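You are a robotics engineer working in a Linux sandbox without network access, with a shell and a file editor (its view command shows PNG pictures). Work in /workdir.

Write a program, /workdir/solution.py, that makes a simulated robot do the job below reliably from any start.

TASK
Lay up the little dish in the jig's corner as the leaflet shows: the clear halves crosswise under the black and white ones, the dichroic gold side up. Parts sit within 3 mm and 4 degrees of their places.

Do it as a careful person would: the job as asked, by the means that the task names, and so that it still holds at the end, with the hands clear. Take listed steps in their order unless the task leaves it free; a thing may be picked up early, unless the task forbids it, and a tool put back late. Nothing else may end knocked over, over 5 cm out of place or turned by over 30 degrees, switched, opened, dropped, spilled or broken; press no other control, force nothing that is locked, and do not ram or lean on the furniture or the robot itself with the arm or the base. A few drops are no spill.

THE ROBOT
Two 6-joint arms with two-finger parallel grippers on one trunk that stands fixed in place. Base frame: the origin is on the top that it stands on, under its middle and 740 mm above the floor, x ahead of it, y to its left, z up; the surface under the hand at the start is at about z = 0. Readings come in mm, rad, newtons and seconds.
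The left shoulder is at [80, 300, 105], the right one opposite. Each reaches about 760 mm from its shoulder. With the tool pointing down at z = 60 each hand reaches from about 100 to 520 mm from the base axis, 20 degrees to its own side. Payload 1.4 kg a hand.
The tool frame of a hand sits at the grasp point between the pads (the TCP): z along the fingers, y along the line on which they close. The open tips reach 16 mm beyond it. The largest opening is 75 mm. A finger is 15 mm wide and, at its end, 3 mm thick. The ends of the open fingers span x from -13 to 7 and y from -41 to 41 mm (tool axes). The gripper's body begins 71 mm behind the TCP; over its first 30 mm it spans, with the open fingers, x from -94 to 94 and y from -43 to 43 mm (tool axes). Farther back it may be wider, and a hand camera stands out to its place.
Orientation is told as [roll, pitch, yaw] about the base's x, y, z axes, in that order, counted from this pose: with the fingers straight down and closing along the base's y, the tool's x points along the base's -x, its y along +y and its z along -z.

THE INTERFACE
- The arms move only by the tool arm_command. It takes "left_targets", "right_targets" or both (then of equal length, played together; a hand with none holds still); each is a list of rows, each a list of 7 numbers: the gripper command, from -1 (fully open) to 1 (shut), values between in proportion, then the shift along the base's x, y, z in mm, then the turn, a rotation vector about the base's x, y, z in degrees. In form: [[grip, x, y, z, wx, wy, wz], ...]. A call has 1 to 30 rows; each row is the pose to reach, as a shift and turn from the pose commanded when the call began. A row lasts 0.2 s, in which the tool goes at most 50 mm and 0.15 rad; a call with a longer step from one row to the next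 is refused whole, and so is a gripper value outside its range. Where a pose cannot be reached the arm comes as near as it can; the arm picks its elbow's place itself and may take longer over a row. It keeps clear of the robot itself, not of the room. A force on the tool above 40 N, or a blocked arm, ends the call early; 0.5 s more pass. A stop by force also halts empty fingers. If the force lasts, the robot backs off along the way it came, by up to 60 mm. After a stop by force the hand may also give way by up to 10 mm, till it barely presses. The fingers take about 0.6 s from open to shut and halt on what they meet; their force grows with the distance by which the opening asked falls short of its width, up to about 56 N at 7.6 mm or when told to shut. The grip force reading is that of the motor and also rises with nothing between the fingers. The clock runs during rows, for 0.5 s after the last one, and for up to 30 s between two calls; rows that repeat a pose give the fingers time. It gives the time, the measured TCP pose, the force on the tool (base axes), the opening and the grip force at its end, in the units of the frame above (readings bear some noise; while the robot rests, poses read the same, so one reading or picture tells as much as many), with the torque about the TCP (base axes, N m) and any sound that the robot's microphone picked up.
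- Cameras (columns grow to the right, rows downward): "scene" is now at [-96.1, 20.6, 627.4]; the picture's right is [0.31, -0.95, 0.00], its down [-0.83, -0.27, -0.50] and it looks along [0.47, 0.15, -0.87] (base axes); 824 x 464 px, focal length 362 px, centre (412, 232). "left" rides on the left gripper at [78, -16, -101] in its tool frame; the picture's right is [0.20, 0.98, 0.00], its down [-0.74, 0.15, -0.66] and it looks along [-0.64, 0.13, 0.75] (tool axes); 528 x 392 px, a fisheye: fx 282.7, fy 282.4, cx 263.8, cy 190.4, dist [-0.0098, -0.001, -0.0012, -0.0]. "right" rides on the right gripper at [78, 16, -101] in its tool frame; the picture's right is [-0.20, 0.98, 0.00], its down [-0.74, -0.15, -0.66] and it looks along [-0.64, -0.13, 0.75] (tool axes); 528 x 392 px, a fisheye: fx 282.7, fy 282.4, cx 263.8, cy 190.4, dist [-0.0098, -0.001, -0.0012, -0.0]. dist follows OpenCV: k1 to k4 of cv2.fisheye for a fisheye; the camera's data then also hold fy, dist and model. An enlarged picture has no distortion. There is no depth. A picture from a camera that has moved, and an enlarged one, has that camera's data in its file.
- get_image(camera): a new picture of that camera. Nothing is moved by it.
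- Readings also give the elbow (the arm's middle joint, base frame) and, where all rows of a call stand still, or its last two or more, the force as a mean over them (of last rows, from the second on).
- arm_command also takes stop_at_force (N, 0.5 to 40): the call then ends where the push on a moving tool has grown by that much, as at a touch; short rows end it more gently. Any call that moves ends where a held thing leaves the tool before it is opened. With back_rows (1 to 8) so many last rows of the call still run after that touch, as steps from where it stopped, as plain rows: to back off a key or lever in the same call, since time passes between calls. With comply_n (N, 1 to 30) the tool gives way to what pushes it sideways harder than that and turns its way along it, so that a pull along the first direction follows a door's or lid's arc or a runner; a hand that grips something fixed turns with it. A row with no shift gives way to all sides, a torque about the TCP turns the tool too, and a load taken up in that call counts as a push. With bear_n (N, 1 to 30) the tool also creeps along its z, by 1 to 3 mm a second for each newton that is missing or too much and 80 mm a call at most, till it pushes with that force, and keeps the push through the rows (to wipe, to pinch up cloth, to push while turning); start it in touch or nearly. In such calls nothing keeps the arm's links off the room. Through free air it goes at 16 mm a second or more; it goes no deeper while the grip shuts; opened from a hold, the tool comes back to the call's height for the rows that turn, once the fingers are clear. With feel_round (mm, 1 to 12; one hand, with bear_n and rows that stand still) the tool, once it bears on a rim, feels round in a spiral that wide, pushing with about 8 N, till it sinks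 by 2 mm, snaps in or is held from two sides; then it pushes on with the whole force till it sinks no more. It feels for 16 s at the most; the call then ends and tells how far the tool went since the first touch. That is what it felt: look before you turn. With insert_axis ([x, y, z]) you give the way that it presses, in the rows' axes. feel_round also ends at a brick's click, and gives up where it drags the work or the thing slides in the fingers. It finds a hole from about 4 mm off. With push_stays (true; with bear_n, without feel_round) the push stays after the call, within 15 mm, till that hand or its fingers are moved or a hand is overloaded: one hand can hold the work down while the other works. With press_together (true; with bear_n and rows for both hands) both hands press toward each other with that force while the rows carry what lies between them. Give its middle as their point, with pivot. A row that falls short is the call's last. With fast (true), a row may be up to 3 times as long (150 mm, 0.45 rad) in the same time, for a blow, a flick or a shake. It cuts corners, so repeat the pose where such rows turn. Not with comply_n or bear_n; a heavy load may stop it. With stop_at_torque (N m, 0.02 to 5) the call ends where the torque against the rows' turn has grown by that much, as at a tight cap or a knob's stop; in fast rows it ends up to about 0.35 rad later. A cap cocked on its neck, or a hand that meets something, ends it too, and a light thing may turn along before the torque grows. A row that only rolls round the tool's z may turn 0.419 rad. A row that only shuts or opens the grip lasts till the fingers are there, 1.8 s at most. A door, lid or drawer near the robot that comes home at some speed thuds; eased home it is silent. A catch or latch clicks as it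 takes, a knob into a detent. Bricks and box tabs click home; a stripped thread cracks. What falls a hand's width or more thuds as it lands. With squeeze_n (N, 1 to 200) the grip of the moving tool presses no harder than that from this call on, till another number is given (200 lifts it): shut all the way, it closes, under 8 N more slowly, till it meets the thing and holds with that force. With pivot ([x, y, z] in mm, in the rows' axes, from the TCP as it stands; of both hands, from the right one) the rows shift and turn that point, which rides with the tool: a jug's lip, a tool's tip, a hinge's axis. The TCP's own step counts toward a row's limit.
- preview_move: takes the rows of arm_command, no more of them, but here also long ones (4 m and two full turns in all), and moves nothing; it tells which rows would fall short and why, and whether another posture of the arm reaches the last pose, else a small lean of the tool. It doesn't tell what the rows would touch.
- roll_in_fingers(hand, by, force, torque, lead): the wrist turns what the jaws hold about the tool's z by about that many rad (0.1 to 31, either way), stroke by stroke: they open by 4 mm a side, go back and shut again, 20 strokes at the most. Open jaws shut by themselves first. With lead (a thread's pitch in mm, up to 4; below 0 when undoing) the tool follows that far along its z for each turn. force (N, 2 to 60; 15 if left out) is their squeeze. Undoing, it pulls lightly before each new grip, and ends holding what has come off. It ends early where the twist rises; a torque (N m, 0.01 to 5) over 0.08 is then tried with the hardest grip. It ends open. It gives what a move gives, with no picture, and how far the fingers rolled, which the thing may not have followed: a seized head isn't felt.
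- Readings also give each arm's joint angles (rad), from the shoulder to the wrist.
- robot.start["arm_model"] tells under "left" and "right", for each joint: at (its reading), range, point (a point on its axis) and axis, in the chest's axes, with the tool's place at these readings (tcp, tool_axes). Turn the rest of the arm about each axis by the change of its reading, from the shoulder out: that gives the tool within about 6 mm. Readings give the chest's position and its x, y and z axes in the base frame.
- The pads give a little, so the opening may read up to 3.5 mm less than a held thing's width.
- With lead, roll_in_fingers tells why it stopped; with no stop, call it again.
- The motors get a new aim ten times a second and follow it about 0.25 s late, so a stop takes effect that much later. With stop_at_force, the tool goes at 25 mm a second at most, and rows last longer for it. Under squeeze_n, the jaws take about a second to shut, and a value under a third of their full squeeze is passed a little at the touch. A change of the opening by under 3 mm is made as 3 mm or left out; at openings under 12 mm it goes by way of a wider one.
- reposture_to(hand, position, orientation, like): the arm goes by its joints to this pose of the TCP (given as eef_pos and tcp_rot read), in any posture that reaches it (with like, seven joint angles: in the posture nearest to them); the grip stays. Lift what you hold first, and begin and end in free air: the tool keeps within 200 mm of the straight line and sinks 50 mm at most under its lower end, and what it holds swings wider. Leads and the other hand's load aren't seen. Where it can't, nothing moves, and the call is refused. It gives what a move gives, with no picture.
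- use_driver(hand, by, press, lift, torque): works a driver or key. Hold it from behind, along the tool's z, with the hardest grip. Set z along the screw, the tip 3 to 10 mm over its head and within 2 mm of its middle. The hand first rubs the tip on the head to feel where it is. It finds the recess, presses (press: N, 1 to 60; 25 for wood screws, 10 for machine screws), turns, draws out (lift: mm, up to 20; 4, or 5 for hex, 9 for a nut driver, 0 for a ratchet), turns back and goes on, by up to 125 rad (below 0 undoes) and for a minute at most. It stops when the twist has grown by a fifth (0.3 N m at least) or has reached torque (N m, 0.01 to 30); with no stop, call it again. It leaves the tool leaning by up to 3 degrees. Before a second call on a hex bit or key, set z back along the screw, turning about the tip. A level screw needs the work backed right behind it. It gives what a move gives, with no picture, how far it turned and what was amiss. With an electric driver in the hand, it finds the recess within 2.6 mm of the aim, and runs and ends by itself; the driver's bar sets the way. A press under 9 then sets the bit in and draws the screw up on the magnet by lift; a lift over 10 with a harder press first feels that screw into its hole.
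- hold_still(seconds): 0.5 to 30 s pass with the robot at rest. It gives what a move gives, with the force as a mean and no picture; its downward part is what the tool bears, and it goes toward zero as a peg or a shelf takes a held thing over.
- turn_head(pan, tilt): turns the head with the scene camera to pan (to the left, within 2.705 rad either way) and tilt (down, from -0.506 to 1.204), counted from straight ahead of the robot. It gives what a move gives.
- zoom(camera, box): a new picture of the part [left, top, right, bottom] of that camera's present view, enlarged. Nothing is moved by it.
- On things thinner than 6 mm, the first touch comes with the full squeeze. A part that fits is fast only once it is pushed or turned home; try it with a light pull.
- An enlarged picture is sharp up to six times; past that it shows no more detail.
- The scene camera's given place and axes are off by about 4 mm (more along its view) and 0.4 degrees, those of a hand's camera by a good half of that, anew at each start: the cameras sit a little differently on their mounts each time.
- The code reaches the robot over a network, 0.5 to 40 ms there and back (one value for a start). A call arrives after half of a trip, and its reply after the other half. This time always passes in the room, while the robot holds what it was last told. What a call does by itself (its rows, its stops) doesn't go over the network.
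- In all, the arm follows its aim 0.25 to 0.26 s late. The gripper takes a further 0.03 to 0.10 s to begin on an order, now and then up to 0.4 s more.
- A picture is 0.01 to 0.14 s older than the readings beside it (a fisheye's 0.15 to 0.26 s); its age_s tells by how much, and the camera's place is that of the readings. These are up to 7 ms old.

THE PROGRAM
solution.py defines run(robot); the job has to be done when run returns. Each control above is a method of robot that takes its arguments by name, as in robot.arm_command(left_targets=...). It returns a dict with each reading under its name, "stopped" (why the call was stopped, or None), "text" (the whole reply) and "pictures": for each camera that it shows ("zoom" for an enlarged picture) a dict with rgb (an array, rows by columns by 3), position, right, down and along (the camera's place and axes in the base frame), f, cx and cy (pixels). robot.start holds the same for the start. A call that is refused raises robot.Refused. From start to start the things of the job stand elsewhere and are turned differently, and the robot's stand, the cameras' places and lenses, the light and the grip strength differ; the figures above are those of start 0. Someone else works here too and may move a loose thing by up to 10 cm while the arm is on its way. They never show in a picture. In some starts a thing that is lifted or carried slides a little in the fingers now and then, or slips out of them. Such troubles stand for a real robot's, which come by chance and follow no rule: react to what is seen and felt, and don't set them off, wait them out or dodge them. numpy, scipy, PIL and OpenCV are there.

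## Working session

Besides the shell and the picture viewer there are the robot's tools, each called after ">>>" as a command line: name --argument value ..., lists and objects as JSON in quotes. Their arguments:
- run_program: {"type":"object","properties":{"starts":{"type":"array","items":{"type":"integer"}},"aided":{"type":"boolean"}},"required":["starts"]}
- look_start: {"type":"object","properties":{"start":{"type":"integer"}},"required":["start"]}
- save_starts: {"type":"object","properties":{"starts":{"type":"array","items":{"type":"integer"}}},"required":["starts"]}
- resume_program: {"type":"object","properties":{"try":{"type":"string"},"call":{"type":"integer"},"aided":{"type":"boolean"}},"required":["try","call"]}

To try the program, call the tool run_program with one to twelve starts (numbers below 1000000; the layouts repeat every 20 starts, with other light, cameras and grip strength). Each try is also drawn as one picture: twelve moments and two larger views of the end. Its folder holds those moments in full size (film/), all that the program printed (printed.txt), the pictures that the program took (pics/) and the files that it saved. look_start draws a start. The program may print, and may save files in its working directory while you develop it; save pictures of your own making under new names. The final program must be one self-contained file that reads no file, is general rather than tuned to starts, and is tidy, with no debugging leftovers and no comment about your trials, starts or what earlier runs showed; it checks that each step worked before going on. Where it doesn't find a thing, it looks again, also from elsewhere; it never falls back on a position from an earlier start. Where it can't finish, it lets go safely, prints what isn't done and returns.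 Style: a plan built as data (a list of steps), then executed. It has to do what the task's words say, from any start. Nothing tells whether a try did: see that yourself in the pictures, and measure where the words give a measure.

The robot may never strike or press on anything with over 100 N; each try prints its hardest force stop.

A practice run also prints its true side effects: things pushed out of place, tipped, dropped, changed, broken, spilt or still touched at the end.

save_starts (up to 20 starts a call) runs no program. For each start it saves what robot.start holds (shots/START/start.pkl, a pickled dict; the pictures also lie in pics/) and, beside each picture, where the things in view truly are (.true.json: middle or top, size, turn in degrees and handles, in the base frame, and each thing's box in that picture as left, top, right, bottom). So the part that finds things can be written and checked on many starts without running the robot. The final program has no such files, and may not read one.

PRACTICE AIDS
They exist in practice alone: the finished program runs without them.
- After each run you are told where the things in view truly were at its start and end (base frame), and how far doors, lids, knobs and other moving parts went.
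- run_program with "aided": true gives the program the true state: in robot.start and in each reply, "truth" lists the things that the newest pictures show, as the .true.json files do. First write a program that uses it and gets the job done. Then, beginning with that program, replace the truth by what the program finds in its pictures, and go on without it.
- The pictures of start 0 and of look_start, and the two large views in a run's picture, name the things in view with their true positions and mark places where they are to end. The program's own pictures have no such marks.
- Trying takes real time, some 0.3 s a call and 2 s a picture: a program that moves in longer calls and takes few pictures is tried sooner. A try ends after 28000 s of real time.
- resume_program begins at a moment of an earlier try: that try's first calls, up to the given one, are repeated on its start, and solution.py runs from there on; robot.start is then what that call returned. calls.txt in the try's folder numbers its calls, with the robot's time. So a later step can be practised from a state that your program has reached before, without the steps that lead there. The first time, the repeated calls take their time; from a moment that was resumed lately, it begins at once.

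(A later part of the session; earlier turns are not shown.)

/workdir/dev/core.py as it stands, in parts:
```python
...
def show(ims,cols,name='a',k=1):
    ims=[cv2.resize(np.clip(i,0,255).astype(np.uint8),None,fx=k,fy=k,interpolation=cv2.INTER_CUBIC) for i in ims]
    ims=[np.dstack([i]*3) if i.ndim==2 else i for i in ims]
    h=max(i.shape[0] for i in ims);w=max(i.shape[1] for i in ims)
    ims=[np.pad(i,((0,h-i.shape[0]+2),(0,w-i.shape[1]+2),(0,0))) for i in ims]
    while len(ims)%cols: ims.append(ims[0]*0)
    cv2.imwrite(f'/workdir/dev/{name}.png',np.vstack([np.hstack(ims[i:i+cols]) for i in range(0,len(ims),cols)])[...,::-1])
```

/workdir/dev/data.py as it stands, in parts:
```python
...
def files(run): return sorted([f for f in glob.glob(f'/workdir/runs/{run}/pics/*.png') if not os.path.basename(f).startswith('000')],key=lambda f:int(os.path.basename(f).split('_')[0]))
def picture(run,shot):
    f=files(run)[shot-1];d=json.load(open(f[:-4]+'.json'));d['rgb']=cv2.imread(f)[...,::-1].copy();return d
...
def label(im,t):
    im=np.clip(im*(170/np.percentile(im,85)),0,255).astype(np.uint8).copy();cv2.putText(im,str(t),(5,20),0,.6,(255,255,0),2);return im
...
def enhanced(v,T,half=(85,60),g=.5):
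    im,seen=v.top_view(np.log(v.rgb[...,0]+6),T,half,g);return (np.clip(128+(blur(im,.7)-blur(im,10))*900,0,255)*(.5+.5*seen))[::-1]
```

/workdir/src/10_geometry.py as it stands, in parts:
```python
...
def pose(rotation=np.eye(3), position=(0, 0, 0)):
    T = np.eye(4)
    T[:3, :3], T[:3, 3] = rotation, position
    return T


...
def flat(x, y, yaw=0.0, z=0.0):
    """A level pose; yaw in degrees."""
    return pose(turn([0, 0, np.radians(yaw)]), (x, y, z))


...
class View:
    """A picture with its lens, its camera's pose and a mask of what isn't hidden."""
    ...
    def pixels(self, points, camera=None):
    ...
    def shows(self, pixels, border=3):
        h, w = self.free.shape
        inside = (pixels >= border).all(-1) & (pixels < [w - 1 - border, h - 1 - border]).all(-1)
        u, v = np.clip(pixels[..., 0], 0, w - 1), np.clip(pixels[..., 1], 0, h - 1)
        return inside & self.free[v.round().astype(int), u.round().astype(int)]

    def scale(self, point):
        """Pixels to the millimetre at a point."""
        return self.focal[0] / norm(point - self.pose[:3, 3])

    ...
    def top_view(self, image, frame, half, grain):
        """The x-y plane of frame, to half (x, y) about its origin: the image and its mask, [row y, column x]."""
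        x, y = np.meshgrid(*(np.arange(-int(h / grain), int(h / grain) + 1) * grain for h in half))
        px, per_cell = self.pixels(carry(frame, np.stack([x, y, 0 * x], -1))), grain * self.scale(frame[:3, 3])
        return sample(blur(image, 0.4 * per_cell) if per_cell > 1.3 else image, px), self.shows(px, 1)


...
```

```bash
cd /workdir; cat src/50_pieces.py
```

```text
# ---------------------------------------------------------------- the pieces and how they look

NEUTRAL = np.array([1.30, 1.116, 0.69], np.float32)  # grey, in units of the blue table's colour
GRAIN = 0.7  # mm between the samples across a piece's edge
SLOPES = np.array(sorted(product(np.sinh(np.linspace(-2.4, 2.4, 41)) / 7, repeat=2), key=lambda s: np.hypot(*s)))


def slab(size, grow=0.0):
    """The corners of a box that stands on its frame's x-y plane."""
    x, y = size[0] / 2 + grow, size[1] / 2 + grow
    return box_corners((-x, x), (-y, y), (0, size[2]))


def footprint(length, width, spacing=5.0):
    """Points that cover a rectangle."""
    return box_corners(*(np.linspace(-v / 2, v / 2, int(v / spacing) + 2) for v in (length, width)), (0,))


def tilt_of(T):
    return np.degrees(np.arccos(min(1.0, abs(T[2, 2]))))


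def level_of(T, points):
    """The heights of a pose's x-y plane at points."""
    return T[2, 3] - (points[..., :2] - T[:2, 3]) @ T[:2, 2] / T[2, 2]


def height_map(blocks, points, grow=0.0):
    """The height of the uppermost block at each point or within grow of it; the table is at zero."""
    heights, xy = np.zeros(points.shape[:-1]), points.reshape(-1, 3)[:, :2]
    (x, y), radius = xy.mean(0), norm(np.ptp(xy, axis=0)) + 2 * grow
    for where, size in blocks:
        if np.hypot(where[0, 3] - x, where[1, 3] - y) > radius + (size[0] + size[1]) / 2:
            continue
        top = level_of(where, points) + size[2]
        local = carry(inverse(where), np.concatenate([points[..., :2], top[..., None]], -1))
        heights = np.maximum(heights, top * (np.abs(local[..., :2]) < np.array(size[:2]) / 2 + grow).all(-1))
    return heights


@dataclass(frozen=True)
class Kind:
    """A sort of piece, lying one way up. Its frame has the origin in the middle of the underside and x along its length."""
    name: str
    size: tuple
    stuff: str
    overturn: int = 0  # degrees about y from the right way up

    @property
    def is_half(self):
        return self.size[0] > 75

    @property
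    def is_round(self):
        return self.stuff == "turquoise" and self.overturn != 90

    @property
    def period(self):
        """After how many degrees of turn it looks the same."""
        return 30 if self.is_round else 360 if self.overturn == 90 else 90 if self.size[0] == self.size[1] else 180

    @property
    def shape(self):
        """The corners of the part whose outline shows best."""
        length, width, height = self.size
        if self.stuff == "turquoise":  # a dome on a low foot
            rings = [(-4.5, 0.9)] + [(7 * np.sin(a) - 2.5, np.cos(a)) for a in np.linspace(0, 1.35, 6)]
            dome = [p[:3] for z, share in rings for p in around((0, 0, z), share * width / 2, 16)]
            return carry(nudge([0, 0, height / 2, 0, self.overturn, 0]), dome)
        heights = {"black": (0, 1), "clear": (0.5,)}.get(self.stuff, (1,))
        return box_corners((-length / 2, length / 2), (-width / 2, width / 2), np.multiply(heights, height))

    @property
    def sole(self):
        """Points of the underside, but for a rim as wide as a measured place may be off."""
        return footprint(*np.subtract(self.size[:2], 7 if self.is_half else 4), 4)

    @property
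    def grips(self):
        """The ways to take it by its edges: the shift along it, the turn of the closing line from across it, the width."""
        length, width, _ = self.size
        shifts = (0, 15, -15, 30, -30) if self.is_half else (0, 10, -10) if length > 35 else (0, 3, -3)
        return [(shift, 0, width) for shift in shifts] + [(0, 90, length)] * (self.period == 180 and not self.is_half)

    def ribs_under(self, T):
        """The ribs that bear it where it was laid out on a rest."""
        length, width, _ = self.size
        spots, size = (((-30, 30), (8, 30)) if self.is_half else ((-13, 13), (6, 16)) if length > 35
                       else ((0,), (0.65 * length, 0.65 * width)))
        return [(flat(*T[:2, 3], yaw_of(T), MAT_TOP) @ flat(x, 0), (*size, RIB_TOP - MAT_TOP)) for x in spots]

    def shares_sides(self, T, other):
        """Whether it would show much the same sides at both poses."""
        x, y = np.abs(inverse(other) @ T)[:2, 3]
        return y < 10 and (x < 60 and abs(wrap(yaw_of(T) - yaw_of(other), 180)) < 6 if self.is_half else x < 10)

    def settled(self, blocks, x, y, yaw):
        """The pose in which it comes to rest on the blocks: the one that leaves its middle lowest."""
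        whole, slopes = (footprint(2, 2), SLOPES[:1]) if self.stuff == "turquoise" else (self.sole, SLOPES)
        slope = np.zeros(2)
        for _ in range(2):
            points = whole / np.hypot(1, [*slope, 0])
            heights = (height_map(blocks, carry(flat(x, y, yaw), points)) - slopes @ points[:, :2].T).max(1).round(1)
            slope = slopes[heights.argmin()]
            if norm(slope) < 0.15:
                break
        return flat(x, y, yaw, heights.min()) @ pose(turn(np.arctan([slope[1], -slope[0], 0])))


def brightness(view):
    return np.log(blur(2 * view.rgb[..., 0] + view.rgb[..., 1], 0.6) + 15)


class Sight:
    """What a view shows of one kind of piece: an image that rises inward across the piece's outline."""

    def __init__(self, view, kind, fixtures, others=(), blank=None):
        self.kind, self.view, self.blank = kind, view, blank if kind.stuff == "clear" else None
        table = blueness(blur(view.rgb, 2)) > 0.07
        light = np.median(view.rgb[table], 0) * NEUTRAL if table.sum() > 200 else view.rgb.mean()
        r, g, b = np.moveaxis(blur(view.rgb, 0.6) / light, 2, 0)
        wooden = view.covered([fixture.body for fixture in fixtures], 5)
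        grey, pale, gold, green = (r + g + b) / 3, np.minimum(r, b), (g - b) / (g + 0.15), (g - r) / (g + 0.15)
        # The image, its rise at the outline, half the samples that the rise takes, and where the stuff may be.
        self.image, self.rise, self.way, self.stuff = {
            "clear": (brightness(view), 0.03, 2, grey > 0),
            "black": (-np.log(grey + 0.05), 0.2, 3, grey < 0.56),
            "white": (np.log(pale + 0.05), 0.13, 3, (pale > 0.7) & (r < 1.12 * b)),
            "gold": (gold, 0.25, 2, gold > np.where(wooden, 0.38, 0.15)),
            "turquoise": (green, 0.2, 3, green > 0.26)}[kind.stuff]
        self.span = 8.0 if kind.stuff == "clear" else 4.0 if kind.is_half else 1.0  # mm along the edge to average
        self.ground = table | wooden
        if kind.is_half:
            self.stuff |= view.covered([other.body() for other in others if not other.kind.is_half], 2)
        if kind.stuff == "clear":
            self._leave_out_clutter(fixtures, others)
        else:
            self.view = view.without(view.covered([other.body() for other in others if other.kind.stuff == kind.stuff], 1))

    def _leave_out_clutter(self, fixtures, others):
        """Clear glass is faint: takes away blank, a view of the empty jig, and masks all other edges."""
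        view, blank = self.view, self.blank
        if blank:
            self.image = self.image - sample(brightness(blank), blank.pixels(view.spots(PAPER_TOP)))
        on_black = view.covered([other.body(-4)[1::2] for other in others if other.kind == BLACK and other.pose[2, 3] > FENCE_TOP], 0)
        if on_black.any():  # there the glass shows far more strongly, and so does the grain
            self.image = np.where(on_black, 0.3 * self.image + 0.7 * np.median(self.image[on_black]), self.image)
        scale = view.scale(min((f.centre for f in fixtures), key=lambda c: norm(c - view.pose[:3, 3])))
        kernel = np.ones((2 * int(scale) + 1,) * 2, np.uint8)
        steps = np.hypot(*np.gradient(blur(cv2.morphologyEx(self.image, cv2.MORPH_CLOSE, kernel), 0.4 * scale)))
        mask = cv2.dilate((steps * scale > 0.17).astype(np.uint8), kernel)
        rim = np.array(round_rectangle(*self.kind.shape[[0, -1]], self.kind.size[2] / 2))
        known = [(f.pose, f.edges if blank else np.vstack([f.edges, f.marks]), 3.5) for f in fixtures]
        shadows = [(f.pose, f.edges[f.edges[:, 2] < 1], 8) for f in fixtures]
        for where, edges, width in known + shadows + [(other.pose, rim, 3.5) for other in others if other.kind == self.kind]:
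            ends = np.stack([view.pixels(carry(where, edges[:, :3] + k * edges[:, 3:])) for k in (-1.5, 1.5)], 1)
            cv2.polylines(mask, list(np.clip(ends, -5000, 5000).round().astype(np.int32)), False, 1, int(width * scale))
        opaque = view.covered([other.body() for other in others if other.kind != self.kind], 4)
        self.view = view.without((mask > 0) | ~self.ground | (opaque & ~on_black))

    def _strength(self, v, way):
        """How much of an edge there is at each sample of rows that run inward; from one up it is beyond doubt."""
        def at(k):
            return np.roll(v, -k, 1)

        if self.kind.stuff != "clear":
            return (at(way) - at(-way)) / self.rise * np.sqrt(self.way / way)
        # Glass shows as a thin dark line or a slight, sharp step; a shadow's slope is neither.
        line = (at(2) + at(-2)) / 2 - v
        step = at(2) - at(-2) - np.maximum(at(5) - at(2), at(-2) - at(-5))
        return np.maximum(line, 0.7 * step) / self.rise

    def guesses(self, frame, radius, yaws):
        """Poses in the x-y plane of frame, within radius, whose sides have the most edges near them."""
        half = radius + np.hypot(*self.kind.size[:2]) / 2 + 6
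        (image, seen), (stuff, _) = (self.view.top_view(v.astype(np.float32), frame, (half, half), GRAIN) for v in (self.image, self.stuff))
        layers, n = np.dstack([image, seen, stuff]).astype(np.float32), len(image)
        cells = [int(round(v / GRAIN)) for v in self.kind.size[:2]]
        slack, span, scores = 2 if cells[1] > 20 else 1, int(self.span / GRAIN) * 2 + 1, []
        for yaw in yaws:
            M = cv2.getRotationMatrix2D((n // 2, n // 2), yaw, 1)
            image, seen, stuff = cv2.split(cv2.warpAffine(layers, M, (n, n)))
            total = 0
            for quarter in range(4):  # each side in turn, as the left one
                depth, length = cells[::-1] if quarter % 2 else cells
                free = cv2.blur(np.ascontiguousarray(np.rot90(seen, quarter)), (3, span)) > 0.7
                strength = self._strength(cv2.blur(np.ascontiguousarray(np.rot90(image, quarter)), (1, span)), self.way)
                votes = cv2.dilate(ramp(strength, 0.6, 1) * free, np.ones((1, 2 * slack + 1)))
                votes = cv2.blur(votes - 0.4 * free * (1 - votes), (1, length))
                total = total + np.rot90(np.roll(votes, depth // 2, 1), -quarter) * length / (2 * sum(cells))
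            total = blur(total.astype(np.float32), slack) - 2 * ramp(cv2.blur((1 - stuff) * seen, tuple(cells)), 0.4, 0.9)
            scores.append(cv2.warpAffine(total, M, (n, n), flags=cv2.WARP_INVERSE_MAP | cv2.INTER_LINEAR))
        outside = np.hypot(*grid(half, GRAIN, 0)) > radius
        apart, count = (14, 8) if self.kind == CLEAR and radius > 50 else (8, 4)  # shadows pass for its sides
        return [T for T, score in peaks(np.array(scores) - 9 * outside, yaws, frame, GRAIN, apart, count) if score > 0.05]

    def _within(self, T):
        """Pixels on the top of a piece at T."""
        px = self.view.pixels(carry(raised(T, 0.8 * self.kind.size[2]), 0.65 * footprint(*self.kind.size[:2], 3)))
        return px[self.view.shows(px)]

    def _across(self, T, reach, way):
        """Points of the outline at T, their inward normals, and pixels, edge strengths and visibility along those."""
        points, outward = outline(self.view, carry(T, self.kind.shape), spacing=2.5 if self.kind.is_half else 1.0)
        px, scale, n = self.view.pixels(points), self.view.scale(T[:3, 3]), int(reach / GRAIN) + 1
        offsets = np.arange(-n - 5, n + 6) * GRAIN * scale
        v = profiles(self.image, px, -outward, offsets, self.span * scale)
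        within = self._within(T)
        if self.kind.stuff != "clear" and len(within):  # only a rise to the piece's own level is its edge
            level = np.median(sample(self.image, within[None]))
            level = np.clip(v[:, n + 5:].max(1, keepdims=True), level - 4 * self.rise, level)  # gloss makes it uneven
            v = np.clip(v, level - 2.5 * self.rise, level)
        seen = profiles(self.view.free.astype(np.float32), px, -outward, offsets, self.span * scale) > 0.7
        seen &= self.view.shows(px)[:, None] | (np.abs(px - self.view.centre) < self.view.centre - 4).all(1)[:, None]
        seen &= np.roll(seen, 1, 1) & np.roll(seen, -1, 1)
        seen[:, :5] = seen[:, -5:] = False
        return points, px, -outward, offsets[5:-5], (self._strength(v, way) * seen)[:, 5:-5], seen[:, 5:-5]

    def fit(self, T, prior, reaches=(6, 4, 2.5, 1.5)):
        """The pose near T whose outline lies on the picture's edges; prior is the doubt about T in its own axes."""
        x = np.zeros(6)
        for reach in reaches:
            points, px, inward, offsets, strength, _ = self._across(T @ nudge(x), reach, 1)
            offset, _, height = strongest(strength, offsets, offsets[-1], 1)
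            ok = height > 0.7
            if self.kind.stuff == "gold" and ok.mean() > 0.9:  # its colour bleeds outward alike on all sides
                offset -= np.clip(offset[ok].mean(), -offsets[-1] / 5, offsets[-1] / 5)
            points, found = carry(inverse(T @ nudge(x)), points), px + offset[:, None] * inward
            x = robust_fit(lambda v: ((self.view.pixels(carry(T @ nudge(v), points)) - found) * inward).sum(1)[ok],
                           prior, offsets[-1] / 6, x, 3)[0]
        return T @ nudge(x)

    def _glints(self, T):
        """Whether the lamps are mirrored in its middle, as they are in a dome and not in a flat face."""
        px = self.view.pixels(carry(raised(T, 4), footprint(9, 9, 0.4)))[None]
        red = sample(blur(self.view.rgb[..., 0], 0.25 * self.view.scale(T[:3, 3])), px)
        return np.max(red) - np.median(red) > 0.35 * np.median(sample(self.view.rgb[..., 1], px))

    def votes(self, T):
        """The shares of the outline that speak for and against a piece at T; the rest is hidden."""
        _, px, inward, offsets, strength, seen = self._across(T, 6, self.way)
        middle = len(offsets) // 2
        votes, seen = ramp(strength[:, middle - 1:middle + 2].max(1), 0.6, 1), seen[:, middle]
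        around_it = (px + 1.3 * offsets[0] * inward)[seen]
        under_it = self.view.pixels(carry(T, self.kind.sole)) if self.kind == CLEAR else ()
        for mask, spots in ((self.stuff, self._within(T)), (self.ground, around_it), (self.ground, under_it)):
            if len(spots) and sample(mask.astype(np.float32), spots[None]).mean() < 0.45:
                return 0.0, 1.0
        if self.kind.is_round and self.view.fisheye is None and self._glints(T) != (self.kind == PEBBLE):
            return 0.0, 1.0
        return (votes * seen).mean(), ((1 - votes) * seen).mean()

    def fit_resting(self, blocks, T):
        """Like fit, for a piece that lies on the blocks about where T is."""
        for _ in range(2):
            resting = self.kind.settled(blocks, *T[:2, 3], yaw_of(T))
            resting[:2, 3] = self.view.on_level(T[:3, 3] - self.view.pose[:3, 3], resting[2, 3])[:2]
            lean, spin = 0.2 + min(tilt_of(resting) / 5, 3), 0.01 if self.kind.is_round else max(6, 250 / max(self.kind.size))
            T = self.fit(resting, spread(5, 5, lean / 2, lean, lean, spin))
            if norm(gap(T, resting)[:2]) < 1.5 or tilt_of(resting) < 1:
                break
        return T

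    def find(self, blocks, near, radius, turns):
        """Poses within radius and turns (degrees) of near in which the piece may lie, the likeliest first."""
        kind, starts, middle = self.kind, [], self.kind.shape[:, 2].mean()
        spins = range(0, 360, 30) if kind.overturn == 90 and turns > 30 else (0,)  # a rounded outline hardly tells the yaw
        turns = 0 if kind.stuff == "turquoise" else min(turns, kind.period / 2)
        for guess in self.guesses(flat(*near[:2, 3], yaw_of(near), near[2, 3] + middle), radius, np.arange(-turns, turns + 1, 3.0)):
            ray, heights = guess[:3, 3] - self.view.pose[:3, 3], range(27, -1, -3)
            options = [kind.settled(blocks, *self.view.on_level(ray, z + middle)[:2], yaw_of(guess)) for z in heights]
            options = [raised(T, z - T[2, 3]) for T, z in zip(options, heights) if abs(T[2, 3] - z) <= 2]
            if kind.is_half:  # a leaning one has another outline than the guess
                options.append(self.fit(raised(guess, -middle), spread(10, 10, 6, 20, 20, 8), (14, 10, 7, 5, 3)))
            for T in options:
                if all(norm(gap(T, other)) > 3.5 for other in starts):
                    starts += [T @ flat(0, 0, spin) for spin in spins]
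        found = [self.fit_resting(blocks, T) for T in starts]
        return sorted(found, key=lambda T: np.dot(self.votes(T), (-1, 0.5)) - 0.002 * T[2, 3] + 0.005 * tilt_of(T))


@dataclass(eq=False)
class Piece:
    kind: Kind
    pose: np.ndarray = None

    def body(self, grow=0.0):
        return carry(self.pose, slab(self.kind.size, grow))

    @property
    def block(self):
        return self.pose, self.kind.size

    def lies_on(self, other):
        points = carry(self.pose, self.kind.sole)
        under = height_map([other.block], points)
        return (under > 0).any() and np.median((points[:, 2] - under)[under > 0]) > -1.6


CLEAR, BLACK, WHITE = (Kind(stuff + " half", (100, 50, 3), stuff) for stuff in ("clear", "black", "white"))
BROAD, SLIM = Kind("broad bar", (42, 12, 3), "gold"), Kind("slim bar", (42, 6, 3), "gold")
OBLONG, SQUARE = Kind("oblong", (27, 21, 3), "gold"), Kind("square", (14, 14, 3), "gold")
PEBBLE = Kind("pebble", (16, 16, 9), "turquoise")
# How a piece may lie after a fall. The gold ones are black below; a pebble may stay on its rim.
POSTURES = {kind.name: [kind] for kind in (CLEAR, BLACK, WHITE)}
POSTURES.update({kind.name: [kind, replace(kind, stuff="black", overturn=180)] for kind in (BROAD, SLIM, OBLONG, SQUARE)})
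POSTURES[PEBBLE.name] = [PEBBLE, replace(PEBBLE, overturn=180), replace(PEBBLE, size=(9, 16, 16), overturn=90)]
```

```bash
cd /workdir; cat dev/core.py; cat > dev/t74.py <<'E'
exec(open('/workdir/dev/data.py').read())
run='034_start454'
fs={int(os.path.basename(f).split('_')[0]):f for f in files(run)}
shot={n:i+1 for i,n in enumerate(sorted(fs))}
P=np.array([309,220,16.])
ims=[]
for n in sorted(fs):
    if 160<n<235:
        v=View(picture(run,shot[n]));px=v.pixels(P[None])[0]
        if v.shows(px[None])[0] and (P-v.pose[:3,3])@v.pose[:3,2]>0:
            print(n,os.path.basename(fs[n]),px.round(),round(float(v.scale(P)),2))
E
python3 dev/t74.py
```

```text
import glob,pickle,json,sys,time
def note(*a,**k): pass
for f in sorted(glob.glob('/workdir/src/[0-7]*.py')): exec(compile(open(f).read(),f,'exec'))
np.set_printoptions(suppress=True,precision=2,linewidth=170)
def show(ims,cols,name='a',k=1):
    ims=[cv2.resize(np.clip(i,0,255).astype(np.uint8),None,fx=k,fy=k,interpolation=cv2.INTER_CUBIC) for i in ims]
    ims=[np.dstack([i]*3) if i.ndim==2 else i for i in ims]
    h=max(i.shape[0] for i in ims);w=max(i.shape[1] for i in ims)
    ims=[np.pad(i,((0,h-i.shape[0]+2),(0,w-i.shape[1]+2),(0,0))) for i in ims]
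    while len(ims)%cols: ims.append(ims[0]*0)
    cv2.imwrite(f'/workdir/dev/{name}.png',np.vstack([np.hstack(ims[i:i+cols]) for i in range(0,len(ims),cols)])[...,::-1])
165 165_scene.png [347. 201.] 0.43
166 166_zoom.png [ 96. 116.] 1.81
167 167_zoom.png [541. 168.] 1.47
169 169_zoom.png [325. 137.] 2.58
170 170_zoom.png [472. 295.] 2.01
171 171_zoom.png [153. 253.] 1.93
174 174_zoom.png [543.  45.] 1.59
176 176_zoom.png [258.  11.] 1.54
179 179_left.png [311. 116.] 1.2
185 185_zoom.png [807. 341.] 2.09
219 219_left.png [103.  48.] 1.21
228 228_left.png [239. 168.] 1.19
233 233_right.png [512. 226.] 0.56
```

```bash
cd /workdir; cat >> dev/t74.py <<'E'
for n in (169,170,171,179,228,219):
    v=View(picture(run,shot[n]))
    T=flat(309,220,0,14)
    im,seen=v.top_view(v.rgb,T,(90,90),.45)
    ims.append(label(im[::-1].astype(float),n))
for n in (169,170,171):
    v=View(picture(run,shot[n]));ims.append(enhanced(v,T,(90,90),.45))
show(ims,3)
E
python3 dev/t74.py >/dev/null
```

```text
(no output)
```

View /workdir/dev/a.png

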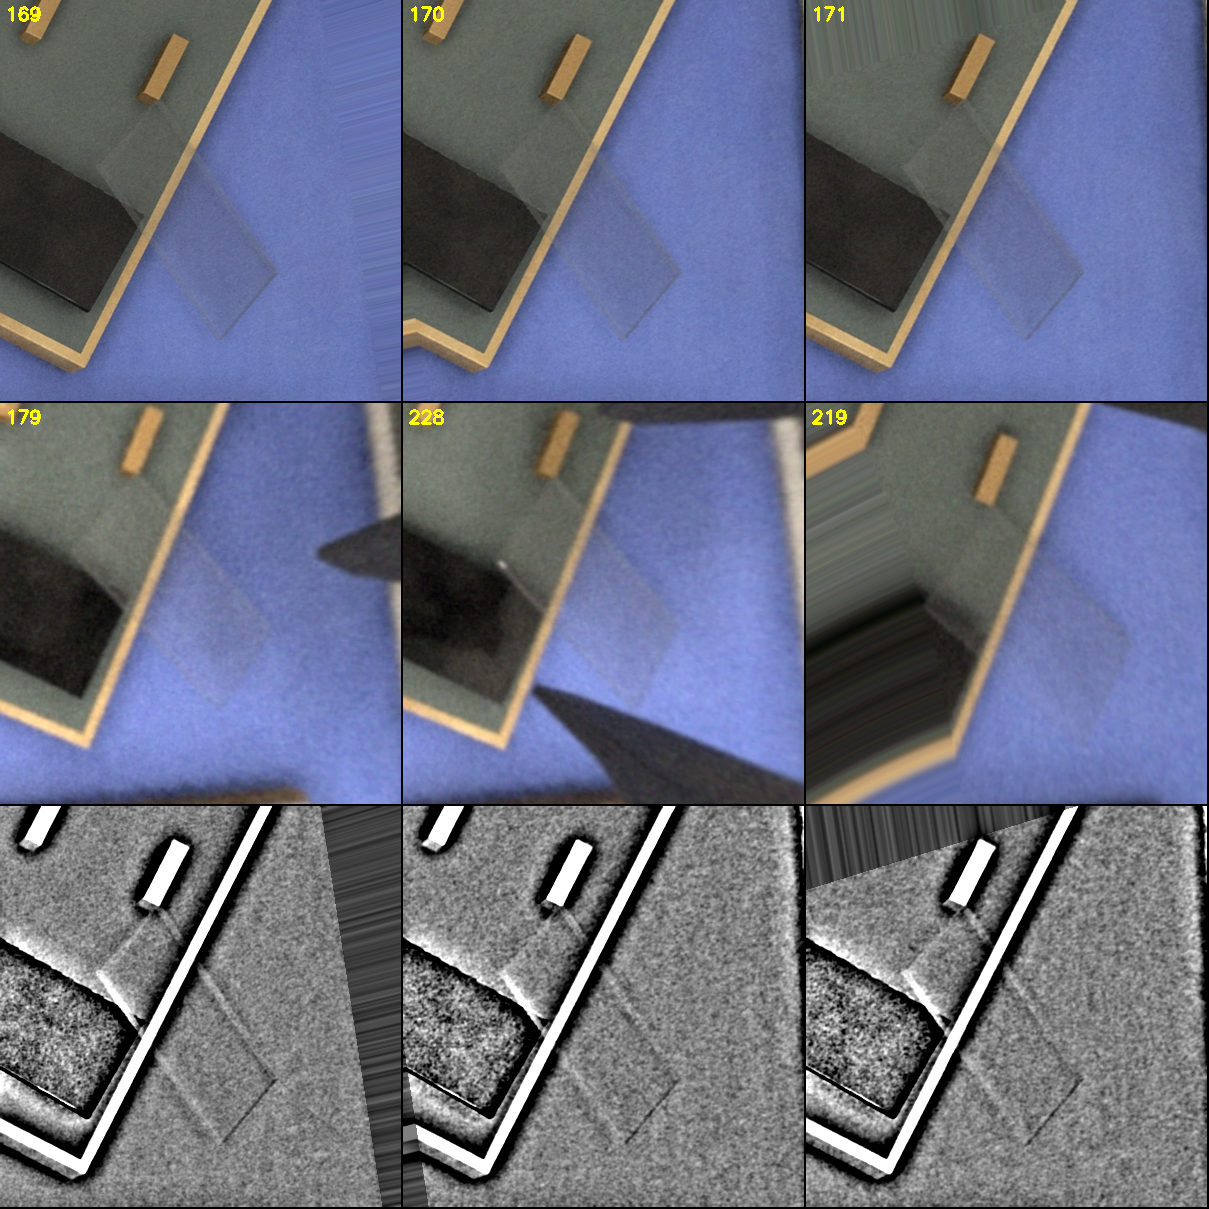

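```bash
cd /workdir; for d in runs/*; do n=${d##*start}; if [ -f $d/notes.pkl ] && [ $((n%20)) = 14 ]; then echo -n "$d "; fi; done; echo; cat src/10_geometry.py | sed -n 95,233p
```

```text
runs/011_start34 runs/018_start114 runs/019_start114 runs/019_start34 runs/023_start174 runs/024_start174 runs/027_start314 runs/030_start414 
    return cv2.GaussianBlur(image, (0, 0), sigma)


class View:
    """A picture with its lens, its camera's pose and a mask of what isn't hidden."""

    def __init__(self, picture):
        self.rgb = picture["rgb"].astype(np.float32)
        self.focal = np.array([picture["f"], picture.get("fy", picture["f"])])
        self.centre = np.array([picture["cx"], picture["cy"]])
        self.fisheye = picture["dist"] if picture.get("model") == "fisheye" else None
        u, _, vt = np.linalg.svd(np.column_stack([picture[k] for k in ("right", "down", "along")]))
        self.pose = pose(u @ vt, picture["position"])
        self.free = np.ones(self.rgb.shape[:2], bool)
        if self.fisheye is not None:
            v, u = np.indices(self.free.shape)
            self.free[np.hypot(u - self.centre[0], v - self.centre[1]) > 0.98 * self.focal[0]] = False

    def _stretch(self, angle):
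        return 1 + sum(k * angle ** (2 * i + 2) for i, k in enumerate(self.fisheye))

    def pixels(self, points, camera=None):
        p = carry(inverse(self.pose if camera is None else camera), points)
        if self.fisheye is None:
            xy = p[..., :2] / np.maximum(p[..., 2:], 1e-3)
        else:
            r = np.hypot(p[..., 0], p[..., 1]) + 1e-9
            angle = np.minimum(np.arctan2(r, p[..., 2]), 1.5)
            xy = p[..., :2] * (angle * self._stretch(angle) / r)[..., None]
        return xy * self.focal + self.centre

    def rays(self, pixels, camera=None):
        xy = (np.asarray(pixels, float) - self.centre) / self.focal
        r = norm(xy) + 1e-9
        angle = np.arctan(r) if self.fisheye is None else r
        if self.fisheye is not None:
            for _ in range(3):
                angle = r / self._stretch(np.minimum(angle, 1.5))
        d = np.concatenate([xy * (np.sin(angle) / r)[..., None], np.cos(angle)[..., None]], -1)
        return d @ (self.pose if camera is None else camera)[:3, :3].T

    def covered(self, bodies, margin, camera=None):
        """The mask of convex bodies, each given by its corners, with a margin in pixels."""
        mask = np.zeros(self.free.shape, np.uint8)
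        for corners in bodies:
            i, j = np.triu_indices(len(corners), 1)
            points = np.vstack([corners[i] + t * (corners[j] - corners[i]) for t in (0, 0.25, 0.5, 0.75, 1)])
            hull = cv2.convexHull(np.clip(self.pixels(points, camera), -5000, 5000).round().astype(np.int32))
            cv2.fillConvexPoly(mask, hull, 1)
            cv2.polylines(mask, [hull], True, 1, 2 * margin + 1)
        return mask > 0

    def without(self, mask):
        view = copy(self)
        view.free = self.free & ~mask
        return view

    def shows(self, pixels, border=3):
        h, w = self.free.shape
        inside = (pixels >= border).all(-1) & (pixels < [w - 1 - border, h - 1 - border]).all(-1)
        u, v = np.clip(pixels[..., 0], 0, w - 1), np.clip(pixels[..., 1], 0, h - 1)
        return inside & self.free[v.round().astype(int), u.round().astype(int)]

    def scale(self, point):
        """Pixels to the millimetre at a point."""
        return self.focal[0] / norm(point - self.pose[:3, 3])

    def on_level(self, rays, z):
        """Where rays from the camera reach the height z."""
        return self.pose[:3, 3] + rays * (z - self.pose[2, 3]) / np.minimum(rays[..., 2:], -1e-3)

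    def spots(self, z):
        """For each pixel the point that it shows at the height z."""
        return self.on_level(self.rays(np.dstack(np.indices(self.free.shape)[::-1])), z)

    def top_view(self, image, frame, half, grain):
        """The x-y plane of frame, to half (x, y) about its origin: the image and its mask, [row y, column x]."""
        x, y = np.meshgrid(*(np.arange(-int(h / grain), int(h / grain) + 1) * grain for h in half))
        px, per_cell = self.pixels(carry(frame, np.stack([x, y, 0 * x], -1))), grain * self.scale(frame[:3, 3])
        return sample(blur(image, 0.4 * per_cell) if per_cell > 1.3 else image, px), self.shows(px, 1)


def sample(image, pixels):
    q = np.clip(pixels, -10, 10000).astype(np.float32)
    return cv2.remap(image, q[..., 0], q[..., 1], cv2.INTER_LINEAR, borderMode=cv2.BORDER_REPLICATE)


def profiles(image, pixels, normals, offsets, span=1.5):
    """The image's values along each normal, averaged over span pixels to either side."""
    lines, across = pixels[:, None] + offsets[:, None] * normals[:, None], normals[:, None, ::-1] * [1, -1]
    return np.mean([sample(image, lines + side * across) for side in np.linspace(-span, span, int(span / 0.75) + 1)], 0)


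def strongest(strength, offsets, reach, plenty=np.inf):
    """Each row's peak: its offset, its index and its height (zero if it is no peak).

    Nearer peaks are preferred, and strength beyond plenty counts for little."""
    def about(k):
        return [strength[np.arange(len(k)), k + d] for d in (-1, 0, 1)]

    appeal = np.minimum(strength, plenty + 0.2 * strength) * np.exp(-0.5 * (offsets / reach) ** 2)
    k = np.clip(appeal.argmax(1), 1, len(offsets) - 2)
    k = np.clip(k + np.argmax(about(k), 0) - 1, 1, len(offsets) - 2)
    a, b, c = about(k)
    between = np.clip(0.5 * (a - c) / np.minimum(a - 2 * b + c, -1e-6), -1, 1)
    return offsets[k] + between * (offsets[1] - offsets[0]), k, b * (b >= a) * (b >= c)


def find_edges(image, pixels, normals, reach, least, lines=False):
    """Near each pixel, the steepest rise along its normal (or the darkest line), and whether it is over least."""
    offsets = np.arange(-reach - 1.5, reach + 1.51, 0.5)
    v = profiles(image, pixels, normals, offsets)
    offset, k, height = strongest((v[:, 6:] + v[:, :-6]) / 2 - v[:, 3:-3] if lines else v[:, 5:-1] - v[:, 1:-5], offsets[3:-3], reach)
    ok = height > least
    if lines:
        ok &= np.abs(v[np.arange(len(k)), k + 6] - v[np.arange(len(k)), k]) < 1.5 * height
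    return pixels + offset[:, None] * normals, ok


def edge_normals(view, edge, camera=None):
    """Pixels of an edge's points (rows of place and direction), with unit normals to their right."""
    px = view.pixels(edge[:, :3], camera)
    t = view.pixels(edge[:, :3] + 0.5 * edge[:, 3:], camera) - px
    return px, (t / (norm(t)[:, None] + 1e-9))[:, ::-1] * [-1, 1]


def outline(view, corners, camera=None, spacing=2.5):
    """Points on the outline of a convex body's picture, with their outward normals in the picture."""
    px = view.pixels(corners, camera)
    ring = cv2.convexHull(px.astype(np.float32), returnPoints=False).ravel()
    edge = []
    for a, b in zip(corners[ring], corners[np.roll(ring, -1)]):
        n = max(1, int(norm(b - a) / spacing))
        edge += [(*(a + (b - a) * (k + 0.5) / n), *((b - a) / norm(b - a))) for k in range(n)]
    edge = np.array(edge)
    at, normals = edge_normals(view, edge, camera)
    return edge[:, :3], normals * np.sign(((at - px.mean(0)) * normals).sum(1))[:, None]
```

```bash
cd /workdir; cat src/20_fixtures.py src/25_survey.py
```

```text
# ---------------------------------------------------------------- the jig and the rests

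# Red less blue of each stuff, roughly: it tells which way an edge between two of them rises.
TABLE, WOOD, PAPER, METAL, MAT = -70, 75, 45, 0, 1
PAPER_TOP, FENCE_TOP, MAT_TOP, RIB_TOP = 12.0, 17.4, 12.0, 19.0
REST_BOXES = [((-135, -62, 0.5), (135, 62, MAT_TOP - 0.2), WOOD), ((-130, -57, MAT_TOP - 0.2), (130, 57, MAT_TOP), MAT)]
# The jig's origin is the fence's inner corner; x runs along one fence, -y along the other.
JIG_BOXES = [((-24.6, -142.5, 0.5), (142.5, 24.6, PAPER_TOP - 0.2), WOOD),
             ((0, -140, PAPER_TOP - 0.2), (140, 0, PAPER_TOP), PAPER),
             ((-21.7, 0, PAPER_TOP - 0.2), (120.5, 21.7, FENCE_TOP), METAL),
             ((-21.7, -120.5, PAPER_TOP - 0.2), (0, 0, FENCE_TOP), METAL)]
JIG_LINES = [((100.8, 0), (100.8, -100.8)), ((0, -100.8), (100.8, -100.8))]
JIG_SCREWS = [(-10.6, 10.6, 17.9), (105.5, 10.6, 17.9), (-10.6, -105.5, 17.9), (132.5, 12.7, 12.3), (-12.7, -132.5, 12.3)]
SCREW_RADIUS = 2.9


def along(a, b, z, spacing=3.0):
    """Points on a level line, each followed by the line's direction."""
    a, b = np.array(a, float), np.array(b, float)
    n = max(2, int(norm(b - a) / spacing))
    return [(*(a + (b - a) * (k + 0.5) / n), z, *((b - a) / norm(b - a)), 0) for k in range(n)]


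def around(centre, radius, n):
    """Points on a level circle, each followed by the circle's direction."""
    angles = np.arange(n) * 2 * np.pi / n
    return [(*(centre + radius * np.array([c, s, 0])), -s, c, 0) for c, s in zip(np.cos(angles), np.sin(angles))]


def round_rectangle(low, high, z, spacing=3.0):
    ring = [low[:2], (high[0], low[1]), high[:2], (low[0], high[1]), low[:2]]
    return [p for a, b in zip(ring, ring[1:]) for p in along(a, b, z, spacing)]


JIG_MARKS = ([p for a, b in JIG_LINES for p in along(a, b, PAPER_TOP)]
             + [p for screw in JIG_SCREWS for p in around(screw, SCREW_RADIUS, 12)])


class Fixture:
    """The jig or a rest: boxes whose edges are matched to a picture."""

    def __init__(self, name, boxes, where, marks=()):
        self.name, self.pose = name, where
        self.low, self.high, self.stuff = (np.array(v, float) for v in zip(*boxes))
        self.edges = np.array([p for low, high in zip(self.low, self.high)
                               for z in (high[2], low[2])[:1 if high[2] - low[2] < 1 else 2]
                               for p in round_rectangle(low, high, z)])
        self.marks = np.reshape(marks, (-1, 6))
        # Blocks that bear the pieces (pose and size). Till the pieces show where the ribs are, one stands for all.
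        self.ribs = [(flat(0, 0, z=MAT_TOP), (260, 114, RIB_TOP - MAT_TOP))] if name == "rest" else []

    @property
    def centre(self):
        return carry(self.pose, (self.low[0] + self.high[0]) / 2)

    @property
    def body(self):
        """The corners of its board."""
        return carry(self.pose, box_corners(*zip(self.low[0], self.high[0])))

    def distance(self, point):
        """How far a point is outside the outline, seen from above; negative inside."""
        p = carry(inverse(self.pose), point)[..., :2]
        return np.maximum(self.low[0, :2] - p, p - self.high[0, :2]).max(-1)

    def blocks(self):
        """All its boxes, each as the pose of the underside's middle and a size."""
        boxes = [(flat(*(low + high)[:2] / 2, z=low[2]), high - low) for low, high in zip(self.low, self.high)]
        return [(self.pose @ where, size) for where, size in boxes + self.ribs]

    def _cast(self, origin, rays):
        """What stuff each ray meets, how far away, and whether on an upright face."""
        rays = np.where(np.abs(rays) < 1e-9, 1e-9, rays)
        a, b = (self.low - origin) / rays[:, None], (self.high - origin) / rays[:, None]
        enter, leave = np.minimum(a, b).max(-1), np.maximum(a, b).min(-1)
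        depths = np.where((enter <= leave) & (enter > 0), enter, np.inf)
        box, depth = depths.argmin(1), depths.min(1)
        met = np.isfinite(depth)
        return np.where(met, self.stuff[box], TABLE), depth, met & (origin[2] + depth * rays[:, 2] < self.high[box, 2] - 0.25)

    def _edges(self, view, camera, outline_only):
        """The edge points that a camera at this pose (in the fixture's frame) should see, their pixels, normals and
        steps in colour, and which of them stand alone; the others are on the outline against the table."""
        px, normals = edge_normals(view, self.edges, camera)
        keep = view.shows(px, 4)
        points, px, normals = self.edges[keep, :3], px[keep], normals[keep]
        eye = camera[:3, 3]
        (far_a, a, b, far_b), _, upright = zip(*(self._cast(eye, view.rays(px + k * normals, camera)) for k in (-2.5, -0.2, 0.2, 2.5)))
        reach, step = norm(points - eye), b - a
        keep = (self._cast(eye, (points - eye) / reach[:, None])[1] > reach - 0.3) & (np.abs(step) > 25)
        alone = (np.maximum(np.abs(far_a - a), np.abs(far_b - b)) <= 0.3 * np.abs(step)) & (not outline_only)
        alone &= (upright[0] == upright[1]) & (upright[2] == upright[3])
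        keep &= alone | (a == TABLE) | (b == TABLE)
        return points[keep], px[keep], normals[keep] * np.sign(step[keep])[:, None], np.abs(step[keep]), alone[keep]

    def match(self, view, camera_at, prior, reaches, slack=0.8, cover=()):
        """Fits the unknowns of camera_at(unknowns), the camera's pose in the fixture's frame; cover holds bodies to ignore.

        Returns the unknowns, their covariance and how many of the expected edge points agree (count, share)."""
        warmth = blur(view.rgb[..., 0] - view.rgb[..., 2], 0.7)
        lightness = blur(view.rgb.mean(2), 0.5)
        off_table = -300 * ramp(blueness(blur(view.rgb, 1)), 0.04, 0.12).astype(np.float32)
        x = np.zeros(len(prior))
        for reach in reaches:
            coarse = reach > 5
            if len(cover) and not coarse:
                view, cover = view.without(view.covered(cover, 5, self.pose @ camera_at(x))), ()
            points, px, normals, step, alone = self._edges(view, camera_at(x), coarse)
            if len(points) < 12:
                return x, prior, 0, 0.0
            found, ok = find_edges(off_table, px, normals, reach, 50)
            if alone.any():
                found[alone], ok[alone] = find_edges(warmth, px[alone], normals[alone], reach, 0.1 * step[alone])
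            points, found, normals, expected = points[ok], found[ok], normals[ok], len(px)
            if len(self.marks) and not coarse:
                px, across = edge_normals(view, self.marks, camera_at(x))
                dark, ok = find_edges(lightness, px, across, reach, 3, lines=True)
                ok &= view.shows(px)
                points, found, normals = (np.vstack([a, b[ok]]) for a, b in
                                          ((points, self.marks[:, :3]), (found, dark), (normals, across)))
                expected += ok.sum()
            x, misses, covariance = robust_fit(
                lambda v: ((view.pixels(points, camera_at(v)) - found) * normals).sum(1), prior, reach / 8, x)
        count = int((np.abs(misses) < slack).sum())
        return x, covariance, count, count / expected


# ---------------------------------------------------------------- finding them with the head camera

TABLE_MIDDLE, TABLE_HALF, SURVEY_GRAIN = flat(300, 0, z=11), (260, 800), 2.0


def stuff_maps(rgb, seen):
    """How much each cell of a top view looks like table, wood, mat and paper."""
    blue = blueness(rgb)
    table, warm = ramp(blue, 0.04, 0.1) * seen, ramp(-blue, 0.035, 0.075) * seen
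    level = rgb.sum(2) / np.median(rgb[table > 0.9].sum(1))
    return table, warm, (1 - table) * (1 - warm) * seen * ramp(-level, -0.95, -0.8), (1 - table) * seen * ramp(level, 0.95, 1.15)


def grid(half, grain, yaw):
    """The coordinates of a square kernel's cells in axes turned by yaw."""
    x, y = np.meshgrid(*[np.arange(-int(half / grain), int(half / grain) + 1) * grain] * 2)
    c, s = np.cos(np.radians(yaw)), np.sin(np.radians(yaw))
    return c * x + s * y, c * y - s * x


def mean_over(mask):
    return (mask / mask.sum()).astype(np.float32)


def correlate(image, kernel):
    return cv2.filter2D(image.astype(np.float32), -1, kernel.astype(np.float32), borderType=cv2.BORDER_CONSTANT)


def jig_score(maps, yaw):
    table, warm, _, light = maps
    x, y = grid(135, SURVEY_GRAIN, yaw)
    d = np.maximum(abs(x), abs(y)) - 83.5
    board, paper, fence = mean_over(d < -1), mean_over((d < 0) & (x > -57) & (y < 57)), mean_over((d < 0) & ((x < -60) | (y > 60)))
    return (correlate(table, mean_over((d > 3) & (d < 12)) - 2 * board) + correlate(warm, 0.5 * paper - 0.3 * fence)
            + correlate(light, 0.5 * board))


def rest_score(maps, yaw):
    table, warm, dark, _ = maps
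    x, y = grid(165, SURVEY_GRAIN, yaw)
    d = np.maximum(abs(x) - 135, abs(y) - 62)
    board = mean_over(d < -1)
    return (correlate(table, mean_over((d > 3) & (d < 12)) - 2 * board) + correlate(warm, mean_over((d < 0) & (d > -5)) - 0.5 * board)
            + correlate(dark, 0.5 * mean_over(d < -6)))


def peaks(scores, yaws, frame, grain, apart, count):
    """The best poses in a stack of score maps (one a yaw, centred on frame), with their scores."""
    best, found = scores.max(0), []
    for _ in range(count):
        row, column = np.unravel_index(best.argmax(), best.shape)
        x, y = (np.array([column, row]) - np.array(best.shape[::-1]) // 2) * grain
        found.append((frame @ flat(x, y, yaws[scores[:, row, column].argmax()]), best[row, column]))
        cv2.circle(best, (int(column), int(row)), int(apart / grain), -99, -1)
    return found


def guess_fixtures(view):
    """Likely jigs and rests in a picture of the whole table, the best first."""
    maps = stuff_maps(*view.top_view(view.rgb, TABLE_MIDDLE, TABLE_HALF, SURVEY_GRAIN))
    ground, guesses = raised(TABLE_MIDDLE, -TABLE_MIDDLE[2, 3]), []
    for name, boxes, marks, score, yaws, count in (("jig", JIG_BOXES, JIG_MARKS, jig_score, range(0, 360, 5), 2),
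                                                   ("rest", REST_BOXES, (), rest_score, range(0, 180, 4), 4)):
        scores = np.array([score(maps, yaw) for yaw in yaws])
        middle = flat(*np.add(*boxes[0][:2])[:2] / 2)
        guesses += [Fixture(name, boxes, where @ inverse(middle), marks)
                    for where, value in peaks(scores, yaws, ground, SURVEY_GRAIN, 110, count) if value > 0.7]
    return guesses


def zoom_on(robot, view, points, error):
    """An enlarged picture of the part of the head camera's view that holds these points, the camera's pose set right by error."""
    px, size = view.pixels(points), np.array(view.free.shape[::-1])
    half = size / 2 * np.clip((np.ptp(px, axis=0) / size).max(), 1 / 6, 1)
    centre = np.clip((px.min(0) + px.max(0)) / 2, half, size - half)
    close = View(robot.zoom(camera="scene", box=[int(v) for v in (*(centre - half), *(centre + half))])["pictures"]["zoom"])
    close.pose = moved(close.pose, error)
    return close


def turn_to_fences(jig, view):
    """The jig's outline is square: of its four quarter turns, takes the one with the fences on the greyest margins."""
    fences = np.array([p[:3] for end in JIG_SCREWS[1:3] for p in along(JIG_SCREWS[0][:2], end[:2], FENCE_TOP)])
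    middle, blue = pose(position=jig.centre), blueness(blur(view.rgb, 2))
    jig.pose = max((middle @ flat(0, 0, angle) @ inverse(middle) @ jig.pose for angle in range(0, 360, 90)),
                   key=lambda T: sample(blue, view.pixels(carry(T, fences))[None]).mean())


def find_fixtures(robot, view, error, known):
    """The further jigs and rests in the head camera's view whose edges bear a closer look."""
    found = list(known)
    for guess in guess_fixtures(view):
        alike = sum(other.name == guess.name for other in found)
        if alike == (1 if guess.name == "jig" else 2) or not all(40 < f.distance(guess.centre) < 700 for f in found):
            continue
        close = zoom_on(robot, view, carry(guess.pose, box_corners(*zip(guess.low[0] - 25, guess.high[0] + 25))), error)
        if guess.name == "jig":
            turn_to_fences(guess, close)
        x, _, count, share = guess.match(close, lambda v: inverse(guess.pose @ flat(*v)) @ close.pose,
                                         spread(8, 8, 4), (16, 8, 5, 4, 3), slack=1.6)
        guess.pose = guess.pose @ flat(*x)
        note("fixture", name=guess.name, at=guess.centre[:2], yaw=yaw_of(guess.pose), x=x, count=count, share=share)  #DEV
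        if count > 80 and share > 0.2:
            found.append(guess)
    return found[len(known):]
```

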